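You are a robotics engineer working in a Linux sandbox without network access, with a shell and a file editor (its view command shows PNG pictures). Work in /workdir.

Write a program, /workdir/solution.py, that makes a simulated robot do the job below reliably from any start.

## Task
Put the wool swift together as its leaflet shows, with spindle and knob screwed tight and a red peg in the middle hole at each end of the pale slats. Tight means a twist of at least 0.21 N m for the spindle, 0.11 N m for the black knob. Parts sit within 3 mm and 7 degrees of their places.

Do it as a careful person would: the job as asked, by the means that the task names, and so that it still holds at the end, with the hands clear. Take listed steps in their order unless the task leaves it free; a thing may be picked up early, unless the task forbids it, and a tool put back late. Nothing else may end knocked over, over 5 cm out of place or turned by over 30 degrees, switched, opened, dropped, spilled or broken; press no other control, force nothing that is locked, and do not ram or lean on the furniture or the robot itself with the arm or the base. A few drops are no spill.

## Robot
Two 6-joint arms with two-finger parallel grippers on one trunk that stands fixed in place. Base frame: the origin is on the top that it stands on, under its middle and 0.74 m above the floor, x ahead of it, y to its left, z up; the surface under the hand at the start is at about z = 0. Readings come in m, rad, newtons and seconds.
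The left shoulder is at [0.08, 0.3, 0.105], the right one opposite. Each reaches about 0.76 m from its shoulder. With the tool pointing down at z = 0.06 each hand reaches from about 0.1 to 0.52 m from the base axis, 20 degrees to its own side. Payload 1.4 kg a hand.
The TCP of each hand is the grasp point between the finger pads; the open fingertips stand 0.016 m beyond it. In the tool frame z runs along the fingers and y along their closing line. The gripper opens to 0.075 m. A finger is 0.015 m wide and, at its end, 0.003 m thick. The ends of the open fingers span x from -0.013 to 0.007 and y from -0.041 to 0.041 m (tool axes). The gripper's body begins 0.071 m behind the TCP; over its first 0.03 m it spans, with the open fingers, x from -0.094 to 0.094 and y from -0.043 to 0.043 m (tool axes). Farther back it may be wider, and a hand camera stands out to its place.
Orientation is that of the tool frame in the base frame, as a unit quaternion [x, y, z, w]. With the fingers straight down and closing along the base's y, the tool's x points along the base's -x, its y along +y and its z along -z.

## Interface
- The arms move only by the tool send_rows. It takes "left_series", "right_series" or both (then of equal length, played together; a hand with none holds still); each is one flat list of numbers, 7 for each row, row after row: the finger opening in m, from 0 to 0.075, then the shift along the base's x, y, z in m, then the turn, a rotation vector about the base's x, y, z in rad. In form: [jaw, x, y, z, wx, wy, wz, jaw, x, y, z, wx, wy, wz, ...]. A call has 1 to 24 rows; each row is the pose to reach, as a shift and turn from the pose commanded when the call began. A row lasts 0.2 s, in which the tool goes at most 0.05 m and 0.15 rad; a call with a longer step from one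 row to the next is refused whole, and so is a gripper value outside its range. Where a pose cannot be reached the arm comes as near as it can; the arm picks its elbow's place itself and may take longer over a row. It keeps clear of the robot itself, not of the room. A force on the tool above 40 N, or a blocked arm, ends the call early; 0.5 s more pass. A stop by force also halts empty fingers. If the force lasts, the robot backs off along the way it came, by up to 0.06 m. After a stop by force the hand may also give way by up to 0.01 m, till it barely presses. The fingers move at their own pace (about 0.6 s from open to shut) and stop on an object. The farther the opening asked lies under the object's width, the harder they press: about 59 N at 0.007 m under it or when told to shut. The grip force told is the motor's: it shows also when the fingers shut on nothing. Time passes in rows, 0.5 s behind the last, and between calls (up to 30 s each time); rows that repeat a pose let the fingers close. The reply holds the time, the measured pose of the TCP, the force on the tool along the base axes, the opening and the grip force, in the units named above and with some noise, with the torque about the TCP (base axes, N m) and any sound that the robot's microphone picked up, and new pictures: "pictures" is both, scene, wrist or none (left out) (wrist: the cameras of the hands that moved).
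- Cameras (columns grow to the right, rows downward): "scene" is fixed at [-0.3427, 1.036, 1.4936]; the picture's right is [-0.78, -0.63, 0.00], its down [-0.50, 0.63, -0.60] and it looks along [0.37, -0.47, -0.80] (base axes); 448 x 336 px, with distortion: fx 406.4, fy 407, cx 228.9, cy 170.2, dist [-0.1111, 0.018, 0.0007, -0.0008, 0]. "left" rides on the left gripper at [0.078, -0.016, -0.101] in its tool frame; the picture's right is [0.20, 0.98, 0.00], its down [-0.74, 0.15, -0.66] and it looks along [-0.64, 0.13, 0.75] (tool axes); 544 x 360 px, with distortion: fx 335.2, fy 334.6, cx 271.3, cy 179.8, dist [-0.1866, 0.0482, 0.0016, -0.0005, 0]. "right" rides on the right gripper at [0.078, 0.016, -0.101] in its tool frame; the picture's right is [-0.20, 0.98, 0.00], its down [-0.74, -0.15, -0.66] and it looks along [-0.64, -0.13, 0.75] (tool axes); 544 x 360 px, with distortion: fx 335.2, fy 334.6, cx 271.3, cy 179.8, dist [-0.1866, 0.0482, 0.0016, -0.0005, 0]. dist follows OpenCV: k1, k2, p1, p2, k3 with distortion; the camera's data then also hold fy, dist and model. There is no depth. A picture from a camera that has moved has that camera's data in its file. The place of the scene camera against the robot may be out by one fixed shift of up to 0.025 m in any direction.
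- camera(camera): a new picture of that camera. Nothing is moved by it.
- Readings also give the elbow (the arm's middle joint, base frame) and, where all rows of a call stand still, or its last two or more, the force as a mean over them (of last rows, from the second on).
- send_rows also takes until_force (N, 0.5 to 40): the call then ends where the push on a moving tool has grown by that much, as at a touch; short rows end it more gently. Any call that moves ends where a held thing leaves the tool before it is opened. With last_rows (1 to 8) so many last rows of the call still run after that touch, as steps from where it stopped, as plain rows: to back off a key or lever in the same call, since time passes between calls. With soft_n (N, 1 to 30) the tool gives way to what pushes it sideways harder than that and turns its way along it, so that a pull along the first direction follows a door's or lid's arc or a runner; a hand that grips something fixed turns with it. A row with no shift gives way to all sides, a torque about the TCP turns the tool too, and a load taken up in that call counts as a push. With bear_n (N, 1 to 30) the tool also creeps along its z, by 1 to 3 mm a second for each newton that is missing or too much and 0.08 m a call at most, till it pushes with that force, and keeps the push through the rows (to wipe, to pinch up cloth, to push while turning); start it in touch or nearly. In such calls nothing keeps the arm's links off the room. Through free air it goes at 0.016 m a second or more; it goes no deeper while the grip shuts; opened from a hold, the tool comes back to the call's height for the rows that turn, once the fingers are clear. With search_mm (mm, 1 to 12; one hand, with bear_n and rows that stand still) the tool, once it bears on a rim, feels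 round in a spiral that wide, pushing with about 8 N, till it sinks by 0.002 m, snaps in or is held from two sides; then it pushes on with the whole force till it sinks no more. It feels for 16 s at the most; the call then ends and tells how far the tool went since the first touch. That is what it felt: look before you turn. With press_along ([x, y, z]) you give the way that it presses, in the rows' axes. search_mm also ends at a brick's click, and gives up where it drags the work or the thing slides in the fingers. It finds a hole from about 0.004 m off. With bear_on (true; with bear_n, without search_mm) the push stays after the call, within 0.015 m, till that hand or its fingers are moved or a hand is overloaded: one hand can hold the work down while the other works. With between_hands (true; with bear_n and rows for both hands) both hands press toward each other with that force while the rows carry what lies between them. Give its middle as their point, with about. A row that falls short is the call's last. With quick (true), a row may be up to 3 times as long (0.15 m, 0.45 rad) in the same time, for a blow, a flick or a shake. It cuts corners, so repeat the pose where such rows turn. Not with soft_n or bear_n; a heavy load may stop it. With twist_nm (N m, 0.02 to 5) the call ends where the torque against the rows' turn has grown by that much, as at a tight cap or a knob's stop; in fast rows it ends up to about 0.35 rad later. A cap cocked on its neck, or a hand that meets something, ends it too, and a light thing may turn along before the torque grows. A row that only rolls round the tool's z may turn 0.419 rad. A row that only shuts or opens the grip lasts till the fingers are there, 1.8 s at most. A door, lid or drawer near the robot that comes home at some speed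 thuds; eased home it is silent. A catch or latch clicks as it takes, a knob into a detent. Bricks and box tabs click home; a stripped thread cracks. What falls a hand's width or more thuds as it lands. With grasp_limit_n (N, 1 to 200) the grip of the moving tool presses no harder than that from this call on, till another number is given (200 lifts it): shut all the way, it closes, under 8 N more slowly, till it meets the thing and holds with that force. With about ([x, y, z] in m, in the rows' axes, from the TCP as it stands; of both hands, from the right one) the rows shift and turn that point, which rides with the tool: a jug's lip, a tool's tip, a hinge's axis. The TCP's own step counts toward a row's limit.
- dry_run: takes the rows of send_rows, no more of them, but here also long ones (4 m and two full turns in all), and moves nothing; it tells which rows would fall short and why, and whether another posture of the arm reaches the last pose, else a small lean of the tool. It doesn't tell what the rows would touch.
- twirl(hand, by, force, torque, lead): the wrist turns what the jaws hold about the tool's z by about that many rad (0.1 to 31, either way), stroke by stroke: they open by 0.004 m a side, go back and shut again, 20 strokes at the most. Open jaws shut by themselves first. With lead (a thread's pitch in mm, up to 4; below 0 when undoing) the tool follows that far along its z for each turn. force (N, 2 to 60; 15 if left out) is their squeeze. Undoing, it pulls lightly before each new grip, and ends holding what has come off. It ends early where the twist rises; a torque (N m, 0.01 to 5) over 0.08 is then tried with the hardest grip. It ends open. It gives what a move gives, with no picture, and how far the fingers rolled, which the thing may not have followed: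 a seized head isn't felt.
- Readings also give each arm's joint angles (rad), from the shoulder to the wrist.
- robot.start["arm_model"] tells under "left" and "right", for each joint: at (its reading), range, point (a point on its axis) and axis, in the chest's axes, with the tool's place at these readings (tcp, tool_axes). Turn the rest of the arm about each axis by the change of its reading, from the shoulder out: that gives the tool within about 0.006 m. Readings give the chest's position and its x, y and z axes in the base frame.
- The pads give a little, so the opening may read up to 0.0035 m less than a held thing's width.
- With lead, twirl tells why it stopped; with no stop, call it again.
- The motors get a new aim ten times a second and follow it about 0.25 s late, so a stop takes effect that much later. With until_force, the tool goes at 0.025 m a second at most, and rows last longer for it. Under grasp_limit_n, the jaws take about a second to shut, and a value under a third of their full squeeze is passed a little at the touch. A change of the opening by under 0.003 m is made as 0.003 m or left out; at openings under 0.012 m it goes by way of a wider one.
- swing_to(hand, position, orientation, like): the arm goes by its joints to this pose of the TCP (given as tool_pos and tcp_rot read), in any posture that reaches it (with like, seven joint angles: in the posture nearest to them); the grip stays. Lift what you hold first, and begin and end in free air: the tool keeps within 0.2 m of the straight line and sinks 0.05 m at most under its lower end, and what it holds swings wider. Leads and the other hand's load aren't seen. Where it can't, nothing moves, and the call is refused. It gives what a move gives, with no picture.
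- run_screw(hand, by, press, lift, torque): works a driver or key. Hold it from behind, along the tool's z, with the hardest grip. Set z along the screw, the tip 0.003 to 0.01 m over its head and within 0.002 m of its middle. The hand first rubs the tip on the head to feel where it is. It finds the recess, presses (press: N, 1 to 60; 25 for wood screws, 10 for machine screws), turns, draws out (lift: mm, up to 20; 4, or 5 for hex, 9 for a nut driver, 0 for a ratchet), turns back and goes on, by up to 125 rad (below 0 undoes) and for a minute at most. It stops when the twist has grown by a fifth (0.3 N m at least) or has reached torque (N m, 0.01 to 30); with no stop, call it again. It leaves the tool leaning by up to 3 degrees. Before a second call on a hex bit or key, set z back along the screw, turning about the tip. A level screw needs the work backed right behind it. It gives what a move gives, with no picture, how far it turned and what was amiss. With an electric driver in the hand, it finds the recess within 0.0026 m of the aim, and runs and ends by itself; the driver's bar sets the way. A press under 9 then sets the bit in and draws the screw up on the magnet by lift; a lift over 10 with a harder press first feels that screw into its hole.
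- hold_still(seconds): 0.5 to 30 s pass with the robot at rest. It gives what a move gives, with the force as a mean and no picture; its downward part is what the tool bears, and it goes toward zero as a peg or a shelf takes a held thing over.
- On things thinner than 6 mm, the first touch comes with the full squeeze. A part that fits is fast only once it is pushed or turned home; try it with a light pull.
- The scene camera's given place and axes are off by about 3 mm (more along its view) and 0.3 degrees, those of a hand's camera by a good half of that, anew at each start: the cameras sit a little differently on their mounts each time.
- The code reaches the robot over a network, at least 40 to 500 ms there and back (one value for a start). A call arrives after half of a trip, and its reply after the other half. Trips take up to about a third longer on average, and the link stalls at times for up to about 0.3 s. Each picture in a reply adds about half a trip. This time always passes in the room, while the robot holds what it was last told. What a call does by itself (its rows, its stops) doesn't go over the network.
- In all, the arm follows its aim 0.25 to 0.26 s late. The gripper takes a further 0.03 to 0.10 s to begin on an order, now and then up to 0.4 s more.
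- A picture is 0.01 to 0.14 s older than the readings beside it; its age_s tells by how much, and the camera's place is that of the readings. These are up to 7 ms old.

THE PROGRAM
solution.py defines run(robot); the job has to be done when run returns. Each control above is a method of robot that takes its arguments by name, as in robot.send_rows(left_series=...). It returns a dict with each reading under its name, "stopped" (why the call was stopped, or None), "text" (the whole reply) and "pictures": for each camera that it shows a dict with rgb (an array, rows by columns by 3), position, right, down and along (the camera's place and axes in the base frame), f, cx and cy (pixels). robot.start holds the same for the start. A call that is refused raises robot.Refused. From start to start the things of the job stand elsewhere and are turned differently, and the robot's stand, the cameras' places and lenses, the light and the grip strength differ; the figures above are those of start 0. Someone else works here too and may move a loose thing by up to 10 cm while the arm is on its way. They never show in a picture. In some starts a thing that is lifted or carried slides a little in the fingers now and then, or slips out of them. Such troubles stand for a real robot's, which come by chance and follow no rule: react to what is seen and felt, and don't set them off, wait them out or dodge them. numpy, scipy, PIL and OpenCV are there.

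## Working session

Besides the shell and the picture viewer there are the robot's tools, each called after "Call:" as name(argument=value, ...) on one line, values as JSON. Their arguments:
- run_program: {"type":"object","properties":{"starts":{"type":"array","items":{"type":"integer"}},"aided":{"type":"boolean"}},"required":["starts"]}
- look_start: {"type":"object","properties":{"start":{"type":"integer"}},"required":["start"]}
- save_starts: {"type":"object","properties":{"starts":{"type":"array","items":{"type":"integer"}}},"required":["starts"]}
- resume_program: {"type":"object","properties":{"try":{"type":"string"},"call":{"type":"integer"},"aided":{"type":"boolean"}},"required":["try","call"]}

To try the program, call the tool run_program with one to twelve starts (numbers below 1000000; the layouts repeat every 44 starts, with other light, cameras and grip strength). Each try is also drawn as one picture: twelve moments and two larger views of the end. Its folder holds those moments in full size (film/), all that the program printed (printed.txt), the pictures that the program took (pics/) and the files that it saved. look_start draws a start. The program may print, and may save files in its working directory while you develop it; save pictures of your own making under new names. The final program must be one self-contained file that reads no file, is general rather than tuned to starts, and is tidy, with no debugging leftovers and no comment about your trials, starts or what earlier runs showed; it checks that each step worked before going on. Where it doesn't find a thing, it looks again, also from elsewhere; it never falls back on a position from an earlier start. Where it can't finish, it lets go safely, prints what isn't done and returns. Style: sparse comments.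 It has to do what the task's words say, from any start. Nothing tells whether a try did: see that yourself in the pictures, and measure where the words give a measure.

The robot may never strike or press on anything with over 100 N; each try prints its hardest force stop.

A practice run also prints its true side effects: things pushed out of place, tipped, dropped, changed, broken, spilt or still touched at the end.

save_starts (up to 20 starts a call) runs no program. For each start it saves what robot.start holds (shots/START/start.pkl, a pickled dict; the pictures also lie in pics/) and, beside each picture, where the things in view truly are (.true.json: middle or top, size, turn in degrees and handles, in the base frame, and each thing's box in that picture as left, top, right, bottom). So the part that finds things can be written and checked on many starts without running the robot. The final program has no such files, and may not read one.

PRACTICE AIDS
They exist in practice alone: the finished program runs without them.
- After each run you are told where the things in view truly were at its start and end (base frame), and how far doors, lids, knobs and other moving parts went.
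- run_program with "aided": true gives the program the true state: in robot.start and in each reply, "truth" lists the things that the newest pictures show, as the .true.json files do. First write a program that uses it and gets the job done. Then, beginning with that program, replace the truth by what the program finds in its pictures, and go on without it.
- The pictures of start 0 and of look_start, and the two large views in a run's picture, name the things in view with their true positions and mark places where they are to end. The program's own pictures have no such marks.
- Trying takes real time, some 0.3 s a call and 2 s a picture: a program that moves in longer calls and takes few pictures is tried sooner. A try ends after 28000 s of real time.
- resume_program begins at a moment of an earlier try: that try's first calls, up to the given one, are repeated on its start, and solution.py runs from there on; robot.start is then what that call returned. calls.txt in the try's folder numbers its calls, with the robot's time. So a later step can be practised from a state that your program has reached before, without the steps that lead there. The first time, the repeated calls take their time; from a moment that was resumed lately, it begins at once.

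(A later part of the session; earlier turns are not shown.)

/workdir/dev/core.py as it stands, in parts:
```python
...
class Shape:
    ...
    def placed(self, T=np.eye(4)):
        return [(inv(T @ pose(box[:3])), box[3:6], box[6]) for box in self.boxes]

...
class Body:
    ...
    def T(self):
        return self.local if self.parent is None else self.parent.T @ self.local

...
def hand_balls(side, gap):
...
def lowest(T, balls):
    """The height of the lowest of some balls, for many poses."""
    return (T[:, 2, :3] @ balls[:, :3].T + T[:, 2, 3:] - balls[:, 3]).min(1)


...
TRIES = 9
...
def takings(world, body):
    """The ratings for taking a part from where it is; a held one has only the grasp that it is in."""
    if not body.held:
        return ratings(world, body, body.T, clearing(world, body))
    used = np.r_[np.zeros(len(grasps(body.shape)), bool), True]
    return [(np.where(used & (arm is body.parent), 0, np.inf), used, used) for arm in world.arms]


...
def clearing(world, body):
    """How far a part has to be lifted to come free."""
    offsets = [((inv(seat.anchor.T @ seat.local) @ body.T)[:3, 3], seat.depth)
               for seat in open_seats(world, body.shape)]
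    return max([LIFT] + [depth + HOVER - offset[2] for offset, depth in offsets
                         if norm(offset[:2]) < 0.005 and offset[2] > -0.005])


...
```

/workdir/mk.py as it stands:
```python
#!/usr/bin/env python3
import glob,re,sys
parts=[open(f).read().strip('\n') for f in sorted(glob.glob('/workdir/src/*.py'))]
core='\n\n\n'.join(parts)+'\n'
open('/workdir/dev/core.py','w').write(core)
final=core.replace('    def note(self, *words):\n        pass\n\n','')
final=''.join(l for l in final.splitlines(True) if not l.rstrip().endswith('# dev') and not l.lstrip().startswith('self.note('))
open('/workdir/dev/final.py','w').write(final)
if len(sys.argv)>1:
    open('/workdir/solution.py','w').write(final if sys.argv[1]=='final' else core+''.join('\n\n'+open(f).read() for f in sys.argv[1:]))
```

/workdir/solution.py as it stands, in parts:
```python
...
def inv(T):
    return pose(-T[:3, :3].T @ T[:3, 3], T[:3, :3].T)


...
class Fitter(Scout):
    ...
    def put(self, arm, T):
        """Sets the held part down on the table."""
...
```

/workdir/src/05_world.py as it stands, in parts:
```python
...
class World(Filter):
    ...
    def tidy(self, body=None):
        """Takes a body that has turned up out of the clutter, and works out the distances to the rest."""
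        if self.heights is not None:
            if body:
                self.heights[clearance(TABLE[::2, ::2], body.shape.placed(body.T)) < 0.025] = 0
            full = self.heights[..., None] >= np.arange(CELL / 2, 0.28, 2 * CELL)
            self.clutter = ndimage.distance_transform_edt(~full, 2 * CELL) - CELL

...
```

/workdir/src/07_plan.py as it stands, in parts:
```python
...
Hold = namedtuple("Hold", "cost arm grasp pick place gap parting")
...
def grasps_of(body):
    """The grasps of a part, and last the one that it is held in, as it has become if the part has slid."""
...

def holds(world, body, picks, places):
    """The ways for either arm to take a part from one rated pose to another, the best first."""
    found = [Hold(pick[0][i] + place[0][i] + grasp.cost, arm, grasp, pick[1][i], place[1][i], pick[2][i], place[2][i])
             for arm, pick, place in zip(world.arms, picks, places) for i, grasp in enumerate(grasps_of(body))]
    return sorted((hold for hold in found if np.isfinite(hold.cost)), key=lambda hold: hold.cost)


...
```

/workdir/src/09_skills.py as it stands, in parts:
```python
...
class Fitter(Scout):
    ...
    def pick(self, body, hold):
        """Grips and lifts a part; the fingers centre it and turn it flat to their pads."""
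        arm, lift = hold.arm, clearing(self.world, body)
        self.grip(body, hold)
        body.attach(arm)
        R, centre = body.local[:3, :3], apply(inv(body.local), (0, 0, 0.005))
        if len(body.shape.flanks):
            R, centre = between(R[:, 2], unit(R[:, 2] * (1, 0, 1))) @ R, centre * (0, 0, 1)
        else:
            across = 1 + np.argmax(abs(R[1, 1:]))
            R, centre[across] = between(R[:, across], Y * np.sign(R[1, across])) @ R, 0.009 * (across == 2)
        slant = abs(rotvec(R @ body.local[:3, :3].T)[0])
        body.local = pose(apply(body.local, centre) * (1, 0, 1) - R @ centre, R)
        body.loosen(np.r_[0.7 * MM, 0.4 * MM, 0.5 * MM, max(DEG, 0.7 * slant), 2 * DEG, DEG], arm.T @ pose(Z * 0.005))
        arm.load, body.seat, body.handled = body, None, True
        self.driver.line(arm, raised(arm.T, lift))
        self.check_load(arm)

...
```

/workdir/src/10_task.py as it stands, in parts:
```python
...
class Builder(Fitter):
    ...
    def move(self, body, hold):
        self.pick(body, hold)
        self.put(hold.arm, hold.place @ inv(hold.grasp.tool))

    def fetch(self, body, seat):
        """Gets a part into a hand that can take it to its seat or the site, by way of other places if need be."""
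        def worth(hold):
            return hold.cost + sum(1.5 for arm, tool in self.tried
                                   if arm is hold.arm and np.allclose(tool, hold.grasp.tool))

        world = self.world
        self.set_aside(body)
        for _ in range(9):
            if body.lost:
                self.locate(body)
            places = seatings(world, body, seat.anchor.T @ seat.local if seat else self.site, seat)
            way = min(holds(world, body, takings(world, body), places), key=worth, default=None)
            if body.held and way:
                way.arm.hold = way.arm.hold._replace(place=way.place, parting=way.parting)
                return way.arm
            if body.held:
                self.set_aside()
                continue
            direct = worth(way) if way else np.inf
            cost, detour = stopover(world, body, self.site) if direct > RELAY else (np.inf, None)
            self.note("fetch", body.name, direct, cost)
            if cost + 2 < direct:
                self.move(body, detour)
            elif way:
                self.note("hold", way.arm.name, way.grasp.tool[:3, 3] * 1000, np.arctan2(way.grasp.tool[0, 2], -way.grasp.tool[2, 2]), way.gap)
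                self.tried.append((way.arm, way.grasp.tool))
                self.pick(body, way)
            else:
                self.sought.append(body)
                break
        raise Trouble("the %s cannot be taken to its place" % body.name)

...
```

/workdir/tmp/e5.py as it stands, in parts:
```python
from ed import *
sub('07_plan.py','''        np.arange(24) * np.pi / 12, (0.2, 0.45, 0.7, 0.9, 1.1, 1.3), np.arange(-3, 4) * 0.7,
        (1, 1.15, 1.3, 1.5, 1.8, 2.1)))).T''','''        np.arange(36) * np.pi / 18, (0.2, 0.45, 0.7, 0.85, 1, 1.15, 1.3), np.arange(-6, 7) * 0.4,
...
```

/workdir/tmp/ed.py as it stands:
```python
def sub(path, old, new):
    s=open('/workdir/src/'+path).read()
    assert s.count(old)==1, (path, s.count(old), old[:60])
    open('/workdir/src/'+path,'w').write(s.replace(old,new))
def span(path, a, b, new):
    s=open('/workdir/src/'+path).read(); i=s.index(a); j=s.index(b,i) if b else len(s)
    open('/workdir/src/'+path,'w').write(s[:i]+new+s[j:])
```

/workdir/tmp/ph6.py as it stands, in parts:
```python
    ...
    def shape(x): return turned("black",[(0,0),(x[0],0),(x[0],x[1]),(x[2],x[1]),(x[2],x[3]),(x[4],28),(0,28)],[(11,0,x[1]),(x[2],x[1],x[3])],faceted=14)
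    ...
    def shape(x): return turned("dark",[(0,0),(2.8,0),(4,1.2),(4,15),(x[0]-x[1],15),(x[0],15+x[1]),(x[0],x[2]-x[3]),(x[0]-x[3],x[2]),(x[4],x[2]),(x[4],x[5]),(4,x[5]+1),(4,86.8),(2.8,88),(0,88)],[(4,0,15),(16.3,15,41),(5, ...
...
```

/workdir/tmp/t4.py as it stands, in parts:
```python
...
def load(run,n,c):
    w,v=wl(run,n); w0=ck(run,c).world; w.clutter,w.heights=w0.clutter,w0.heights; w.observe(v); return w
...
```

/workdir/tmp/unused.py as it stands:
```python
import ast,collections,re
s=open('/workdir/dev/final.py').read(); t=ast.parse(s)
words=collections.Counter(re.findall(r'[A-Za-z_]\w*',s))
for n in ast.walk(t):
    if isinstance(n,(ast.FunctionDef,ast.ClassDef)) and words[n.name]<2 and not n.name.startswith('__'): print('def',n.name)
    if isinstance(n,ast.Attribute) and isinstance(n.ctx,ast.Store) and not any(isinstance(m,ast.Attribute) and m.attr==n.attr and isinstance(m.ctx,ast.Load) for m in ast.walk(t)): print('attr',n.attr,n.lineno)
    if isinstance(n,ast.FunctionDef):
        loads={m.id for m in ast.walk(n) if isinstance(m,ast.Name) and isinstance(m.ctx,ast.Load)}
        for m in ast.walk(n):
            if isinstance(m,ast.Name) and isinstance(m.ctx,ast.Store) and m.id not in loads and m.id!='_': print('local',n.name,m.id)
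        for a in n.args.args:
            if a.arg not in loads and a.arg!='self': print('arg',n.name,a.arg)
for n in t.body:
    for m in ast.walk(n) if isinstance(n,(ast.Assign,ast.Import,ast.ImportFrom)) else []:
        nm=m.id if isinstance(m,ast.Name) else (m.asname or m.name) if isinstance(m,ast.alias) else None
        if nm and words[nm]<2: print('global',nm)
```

View /workdir/tmp/a.png

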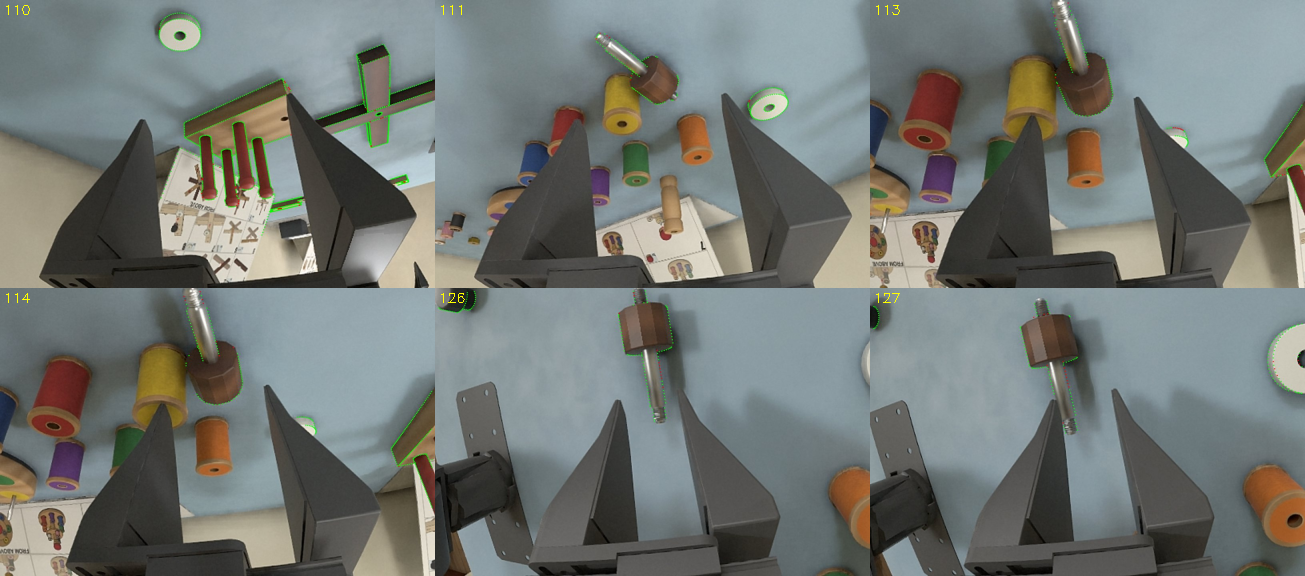

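```bash
cd /workdir; grep -n "tidy" src/*.py; sed -n '/def tidy/,/^    def /p' src/05_world.py; sed -n '/^def survey_clutter/,/^def /p' src/06_find.py; sed -n '/^def find(/,/^def /p' src/06_find.py; cat tmp/tw.py | head -30; grep -n "CELL =\|TABLE =" src/*.py
```

```text
src/05_world.py:223:    def tidy(self, body=None):
src/06_find.py:121:            world.tidy(body)
src/09_skills.py:55:        world.tidy()
    def tidy(self, body=None):
        """Takes a body that has turned up out of the clutter, and works out the distances to the rest."""
        if self.heights is not None:
            if body:
                self.heights[clearance(TABLE[::2, ::2], body.shape.placed(body.T)) < 0.025] = 0
            full = self.heights[..., None] >= np.arange(CELL / 2, 0.28, 2 * CELL)
            self.clutter = ndimage.distance_transform_edt(~full, 2 * CELL) - CELL

    def reinterpret(self, body, other_way):
def survey_clutter(world, views):
    """How high other things stand on the table: the space that no view sees the table through."""
    floor = TABLE[::2, ::2]
    heights = np.zeros(floor.shape[:2])
    i, j = np.indices(heights.shape).reshape(2, -1)
    for z in np.arange(CELL, 0.2, 2 * CELL):
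        foreign = np.zeros(len(i))
        for view in views:
            if len(i):
                P = apply(inv(view.T), floor[i, j] + Z * z)
                u = view.pixels(P)[None]
                seen = view.shows(P) & (lookup(view.open, u / 4)[0] > 0.9)
                keep = ~seen | (lookup(view.colour("table"), u)[0] < 0.5)
                i, j, foreign, seen, P = i[keep], j[keep], foreign[keep], seen[keep], P[keep]
                foreign[seen] += ~hidden(world.hiders(view) - (0, 0, 0, 0.008), P[seen] * 2)
        i, j = i[foreign > 0], j[foreign > 0]
        heights[i, j] = z
    return heights


def single_out_pegs(world):
def find(world, bodies, views, near=None, reach=9.0, fallen=False):
    """Looks for those of the bodies, all of one outline, whose place is not known; fallen ones may lie anyhow."""
    missing = [body for body in bodies if not body.known]
    if not missing:
        return
    shapes = list(dict.fromkeys(body.shape for body in missing))
    ways = list(itertools.product(shapes[0].rests, (0, 0.015, 0.04, 0.065))) if fallen else [(shapes[0].rests[0], 0)]
    ways += [(perch, 0) for perch in shapes[0].perches]
    found = [entry for rest, height in ways for entry in candidates(world, shapes, rest, height, views, near, reach)]
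    found.sort(key=lambda entry: (near is not None and 8 * norm(entry[1][:2, 3] - near)) - entry[0])
    world.verdicts = found  # dev
    for _, T, shape, askew in found:
        body = next((body for body in missing if body.shape is shape and not body.known), None)
        overlap = -clearance(apply(T, shape.balls[:, :3]), world.boxes(), shape.balls[:, 3], 0).mean()
        if body and (overlap < (0.002 if len(shape.flanks) else 0.001) or shape is LEAFLET):
            body.reset(None, T, ON_TABLE + (askew or shape in (SPINDLE, LEAFLET)) * ASKEW)
            world.tidy(body)
    if len(shapes) == 2 and all(body.known for body in missing):
        sort_twins(*missing, found)


def sort_twins(a, b, found):
import sys; sys.path.insert(0,'/workdir/dev')
from tools import *
import os; os.chdir('/workdir')
from lay import things
def truth_world(s):
    w=World(pickle.load(open(f'shots/{s}/start.pkl','rb'))); T=things(s); w.trace=[]
    for a in w.arms: a.q=rest_posture(a); a.shift(0)
    by=lambda n:[t for t in T if t['name']==n]
    F=lambda t,z=0:flat(*t['centre'][:2],t['yaw']*DEG,z); sd=spread(1,1)
    for t in by('threaded base slat'): w.base.reset(None,F(t),sd)
    for t in by('dark cross slat'): w.cross.reset(None,F(t),sd)
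    for t in by('pale swift slat'): (w.upper if t['tilt']>90 else w.lower).reset(None,F(t),sd)
    for t,b in zip(by('bearing disc'),w.discs): b.reset(None,F(t),sd)
    for t in by('black knob'): w.knob.reset(None,F(t),sd)
    P=by('red peg'); c=np.mean([t['centre'] for t in P],0); yaw=(P[0]['yaw']-90)*DEG
    w.block.reset(None,flat(c[0],c[1],yaw)@flat(-0.03,0),sd)
    single_out_pegs(w)
    for t in by('spindle'):
        if t['tilt']>45: w.spindle.reset(None,F(t)@flat(0,0,np.pi/2)@flat(-0.016,0)@SPINDLE.rests[0],sd)
        else: w.spindle.reset(w.block,BLOCK_SPINDLE,sd)
    L=by('wool swift leaflet')
    x,y=(L[0]['centre'][:2] if L else (0.64,c[1]+0.28))
    w.leaflet.reset(None,flat(x-0.097,y)@LEAFLET.rests[0],sd)
    w.heights=np.zeros(TABLE[::2,::2].shape[:2])
    for t in T:
        if 'reel' in t['name'] or 'column' in t['name']: w.heights[norm(TABLE[::2,::2,:2]-t['centre'][:2],axis=2)<0.022]=t['size'][2]+0.01
    w.tidy(); return w
def sketch(w,site,size=330):
    im=np.full((size*82//156,size,3),255,np.uint8); k=size/1.56
    px=lambda P:np.round(np.c_[(0.84-P[:,1])*k,(0.76-P[:,0])*k]*8).astype(np.int32)
src/05_world.py:176:ON_TABLE = np.array([0.02, 0.02, 0.0001, 0.001, 0.001, 0.1])
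src/06_find.py:3:CELL = 0.004
src/06_find.py:5:TABLE = np.stack(np.broadcast_arrays(np.arange(-0.06, 0.76, CELL)[:, None], np.arange(-0.72, 0.84, CELL), 0), -1)
```

```bash
cd /workdir/tmp; cat > q9.py <<'E'
from tw import *
import core,gzip
SH={k:v for k,v in vars(core).items() if isinstance(v,Shape)}
class U(pickle.Unpickler):
    def persistent_load(s,p): return {'shape':SH,'class':vars(core),'robot':{'':None},'none':{'':None}}[p[0]][p[1]]
for n in (142,145,147):
    name,pic,w=U(gzip.open(f'runs/037_start88/w{n:04d}.gz')).load()
    a=w.arms[1]; b=w.spindle
    print(n,'tcp',a.T[:3,3]*1000,'z',a.T[:3,2],'force',np.array(a.force),'gap',a.gap,'spi',b.T[:3,3]*1000,b.T[:3,2],'low',lowest(a.T[None],hand_balls(a.side,a.gap))*1000,'play',a.play*1000)
E
python3 q9.py; grep -n "handled" ../src/*.py; grep -n "tried" ../src/*.py ../dev/harness.py mock.py | cut -c1-140; sed -n '/^class World/,/def read/p' ../src/05_world.py
```

```text
142 tcp [ 259.355 -213.129   59.049] z [-0.009  0.327 -0.945] force [-0.7  1.9 -1.9] gap 0.0517 spi [ 259.713 -172.802   16.   ] [-0. -1.  0.] low [42.208] play [-1000. -1000. -1000.  1000.  1000.  1000.]
145 tcp [ 269.53  -256.064   59.631] z [-0.204  0.54  -0.816] force [0.5 2.8 7.3] gap 0.0296 spi [ 259.313 -172.253   16.   ] [ 0.001 -1.     0.   ] low [40.452] play [-1000.  1000.  1000. -1000.  1000. -1000.]
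147 tcp [ 281.261 -249.423   50.07 ] z [-0.145  0.526 -0.838] force [-0.6 -5.9 31. ] gap 0.0291 spi [ 259.302 -172.452   16.001] [ 0.002 -1.     0.   ] low [31.268] play [ 1000. -1000.  1000. -1000.  1000. -1000.]
../src/05_world.py:51:        self.known, self.missed, self.handled, self.seat = False, False, False, None
../src/05_world.py:234:        if twin and twin.known and not (twin.handled or body.handled) and body.T[2, 2] > 0.9:
../src/09_skills.py:187:        arm.load, body.seat, body.handled = body, None, True
../src/06_find.py:90:    tried, turns = [], 1 if abs(rest[2, 2]) > 0.8 else 2 if shapes[0] is PEG or not len(shapes[0].flanks) else 12
../src/06_find.py:92:        close = [good for spot, good in tried if norm(spot - T[:3, 3]) < 0.03]
../src/06_find.py:93:        if any(close) or len(close) > 1 or len(tried) > 30 or near is not None and norm(T[:2, 3] - near) > reach:
../src/06_find.py:101:        tried.append((T[:3, 3], max(score for score, _, _ in results) > 0.8))
../src/10_task.py:20:        self.site, self.tried, self.sought = None, [], []
../src/10_task.py:23:        self.tried = []
../src/10_task.py:91:            return hold.cost + sum(1.5 for arm, tool in self.tried
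../src/10_task.py:114:                self.tried.append((way.arm, way.grasp.tool))
../dev/harness.py:19:    self.tried = []; R.say('DONE', what); where(self); checkpoint(self, str(R.n))
mock.py:18:        s.world=w; s.driver=MD(w); s.site=None; s.tried=[]; s.sought=[]; s.log=[]; s.pics=0; s.driver.screwing=False
mock.py:22:    def done(s,w): s.tried=[]
class World(Filter):
    """The arms and the things on the table, kept up to date from the hand cameras."""

    def __init__(self, start):
        super().__init__()
        self.rng = np.random.default_rng(0)
        self.arms = [Arm(self, name, start) for name in SIDES]
        self.base, self.cross = Body(self, "base slat", BASE), Body(self, "cross slat", CROSS)
        self.lower, self.upper = Body(self, "lower pale slat", LOWER), Body(self, "upper pale slat", UPPER)
        self.spindle, self.knob = Body(self, "spindle", SPINDLE), Body(self, "knob", KNOB)
        self.discs = [Body(self, "disc", DISC) for _ in range(2)]
        self.pegs = [Body(self, "peg", PEG) for _ in range(4)]
        self.block, self.leaflet = Body(self, "block", FULL_BLOCK), Body(self, "leaflet", LEAFLET)
        self.heights, self.clutter = None, None
        self.trace = []  # dev
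        self.read(start)
        for arm in self.arms:
            mount = inv(forward(arm.side, arm.q)) @ View(start["pictures"][arm.name]).given
            arm.camera.reset(arm, mount, np.zeros(6))
            arm.camera.loosen(np.r_[1.1 * MM, 1.1 * MM, 2.2 * MM, np.ones(3) * 0.2 * DEG], arm.camera.T)

    def read(self, reply):
```

```bash
cd /workdir/tmp; cat > e.py <<'E'
from ed import *
sub('05_world.py','''    def tidy(self, body=None):
        """Takes a body that has turned up out of the clutter, and works out the distances to the rest."""
''','''    def tidy(self, body=None, reach=0.025):
        """Takes a body with its shadow out of the clutter, and works out the distances to the rest."""
''')
sub('05_world.py','body.shape.placed(body.T)) < 0.025] = 0','body.shape.placed(body.T)) < reach] = 0')
sub('05_world.py','        self.heights, self.clutter = None, None\n','        self.heights, self.clutter, self.tried = None, None, []\n')
sub('06_find.py','            world.tidy(body)\n','            if not body.handled:\n                world.tidy(body)\n')
span('07_plan.py','def holds(world','    return sorted((hold for hold','''def holds(world, body, picks, places):
    """The ways for either arm to take a part from one rated pose to another, the best and least tried first."""
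    found = [Hold(pick[0][i] + place[0][i] + grasp.cost + 1.5 * world.tried.count((body, arm, id(grasp))),
                  arm, grasp, pick[1][i], place[1][i], pick[2][i], place[2][i])
             for arm, pick, place in zip(world.arms, picks, places) for i, grasp in enumerate(grasps_of(body))]
''')
sub('09_skills.py','''        arm, lift = hold.arm, clearing(self.world, body)
''','''        arm, lift = hold.arm, clearing(self.world, body)
        self.world.tried.append((body, arm, id(hold.grasp)))
''')
sub('10_task.py','self.site, self.tried, self.sought = None, [], []','self.site, self.attempt, self.sought = None, 0, []')
sub('10_task.py','''        self.tried = []
        for attempt in range(TRIES):
            try:
''','''        self.world.tried = []
        for attempt in range(TRIES):
            self.attempt = attempt
            try:
''')
sub('10_task.py','''        def worth(hold):
            return hold.cost + sum(1.5 for arm, tool in self.tried
                                   if arm is hold.arm and np.allclose(tool, hold.grasp.tool))

''','')
sub('10_task.py','way = min(holds(world, body, takings(world, body), places), key=worth, default=None)','way = next(iter(holds(world, body, takings(world, body), places)), None)')
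sub('10_task.py','direct = worth(way) if way else np.inf','direct = way.cost if way else np.inf')
sub('10_task.py','                self.tried.append((way.arm, way.grasp.tool))\n','')
sub('10_task.py','''                self.sought.append(body)
                break
''','''                world.tidy(body, 0.008 * min(self.attempt + 1, 4))
                self.sought.append(body)
                break
''')
E
cat ed.py; python3 e.py; sed -n '/^def holds/,/^def cheapest/p' ../src/07_plan.py; sed -n '/def fetch/,/def clear_site/p' ../src/10_task.py; sed -n '/^def refind/,/^def /p' ../src/06_find.py
```

```text
def sub(path, old, new):
    s=open('/workdir/src/'+path).read()
    assert s.count(old)==1, (path, s.count(old), old[:60])
    open('/workdir/src/'+path,'w').write(s.replace(old,new))
def span(path, a, b, new):
    s=open('/workdir/src/'+path).read(); i=s.index(a); j=s.index(b,i) if b else len(s)
    open('/workdir/src/'+path,'w').write(s[:i]+new+s[j:])
def holds(world, body, picks, places):
    """The ways for either arm to take a part from one rated pose to another, the best and least tried first."""
    found = [Hold(pick[0][i] + place[0][i] + grasp.cost + 1.5 * world.tried.count((body, arm, id(grasp))),
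                  arm, grasp, pick[1][i], place[1][i], pick[2][i], place[2][i])
             for arm, pick, place in zip(world.arms, picks, places) for i, grasp in enumerate(grasps_of(body))]
    return sorted((hold for hold in found if np.isfinite(hold.cost)), key=lambda hold: hold.cost)


def cheapest(found):
    def fetch(self, body, seat):
        """Gets a part into a hand that can take it to its seat or the site, by way of other places if need be."""
        world = self.world
        self.set_aside(body)
        for _ in range(9):
            if body.lost:
                self.locate(body)
            places = seatings(world, body, seat.anchor.T @ seat.local if seat else self.site, seat)
            way = next(iter(holds(world, body, takings(world, body), places)), None)
            if body.held and way:
                way.arm.hold = way.arm.hold._replace(place=way.place, parting=way.parting)
                return way.arm
            if body.held:
                self.set_aside()
                continue
            direct = way.cost if way else np.inf
            cost, detour = stopover(world, body, self.site) if direct > RELAY else (np.inf, None)
            self.note("fetch", body.name, direct, cost)
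            if cost + 2 < direct:
                self.move(body, detour)
            elif way:
                self.note("hold", way.arm.name, way.grasp.tool[:3, 3] * 1000, np.arctan2(way.grasp.tool[0, 2], -way.grasp.tool[2, 2]), way.gap)
                self.pick(body, way)
            else:
                world.tidy(body, 0.008 * min(self.attempt + 1, 4))
                self.sought.append(body)
                break
        raise Trouble("the %s cannot be taken to its place" % body.name)

    def clear_site(self, margin):
def refind(world, body, views):
    """Looks close by for a thing that is gone from its place on the table."""
    last, body.known = body.T, False
    find(world, [body], views, last[:2, 3], 0.16)
    found, body.known = body.known, True
    if not len(body.shape.flanks):
        body.local = min(spins(body.shape, body.T), key=lambda T: norm(T - last))
    return found


def respin(world, body, view):
```

```bash
cd /workdir/tmp; cat > e.py <<'E'
from ed import *
sub('10_task.py','''        self.put(hold.arm, hold.place @ inv(hold.grasp.tool))

    def fetch''','''        self.put(hold.arm, hold.place @ inv(hold.grasp.tool))
        self.world.tried.pop()

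    def fetch''')
E
python3 e.py; sed -i 's/s.site=None; s.tried=\[\];/s.site=None; s.attempt=0; w.tried=[];/; s/def done(s,w): s.tried=\[\]/def done(s,w): pass/' mock.py; cd ..; ./mk.py final; awk 'length>120' solution.py | wc -l; python3 tmp/unused.py; cd tmp; (timeout 200 python3 mock.py 13 > o1.txt 2>&1 &) ; timeout 200 python3 mock.py 43 > o2.txt 2>&1; sleep 12; cat o1.txt o2.txt; pgrep -f mock.py; grep -n "note\|trace\|verdicts\|\.flip" ../solution.py
```

```text
0
13 ok 41s rows 2851 pics 130 ['9strokes', '13strokes', 'noview peg@r[186, 168]']
43 ok 47s rows 2884 pics 134 ['relay disc', 'relay spindle', '9strokes', 'noview disc@r[252, 117]', 'noview knob@r[252, 117]', '13strokes', 'noview peg@r[193, 224]', 'noview peg@r[146, 58]']
```

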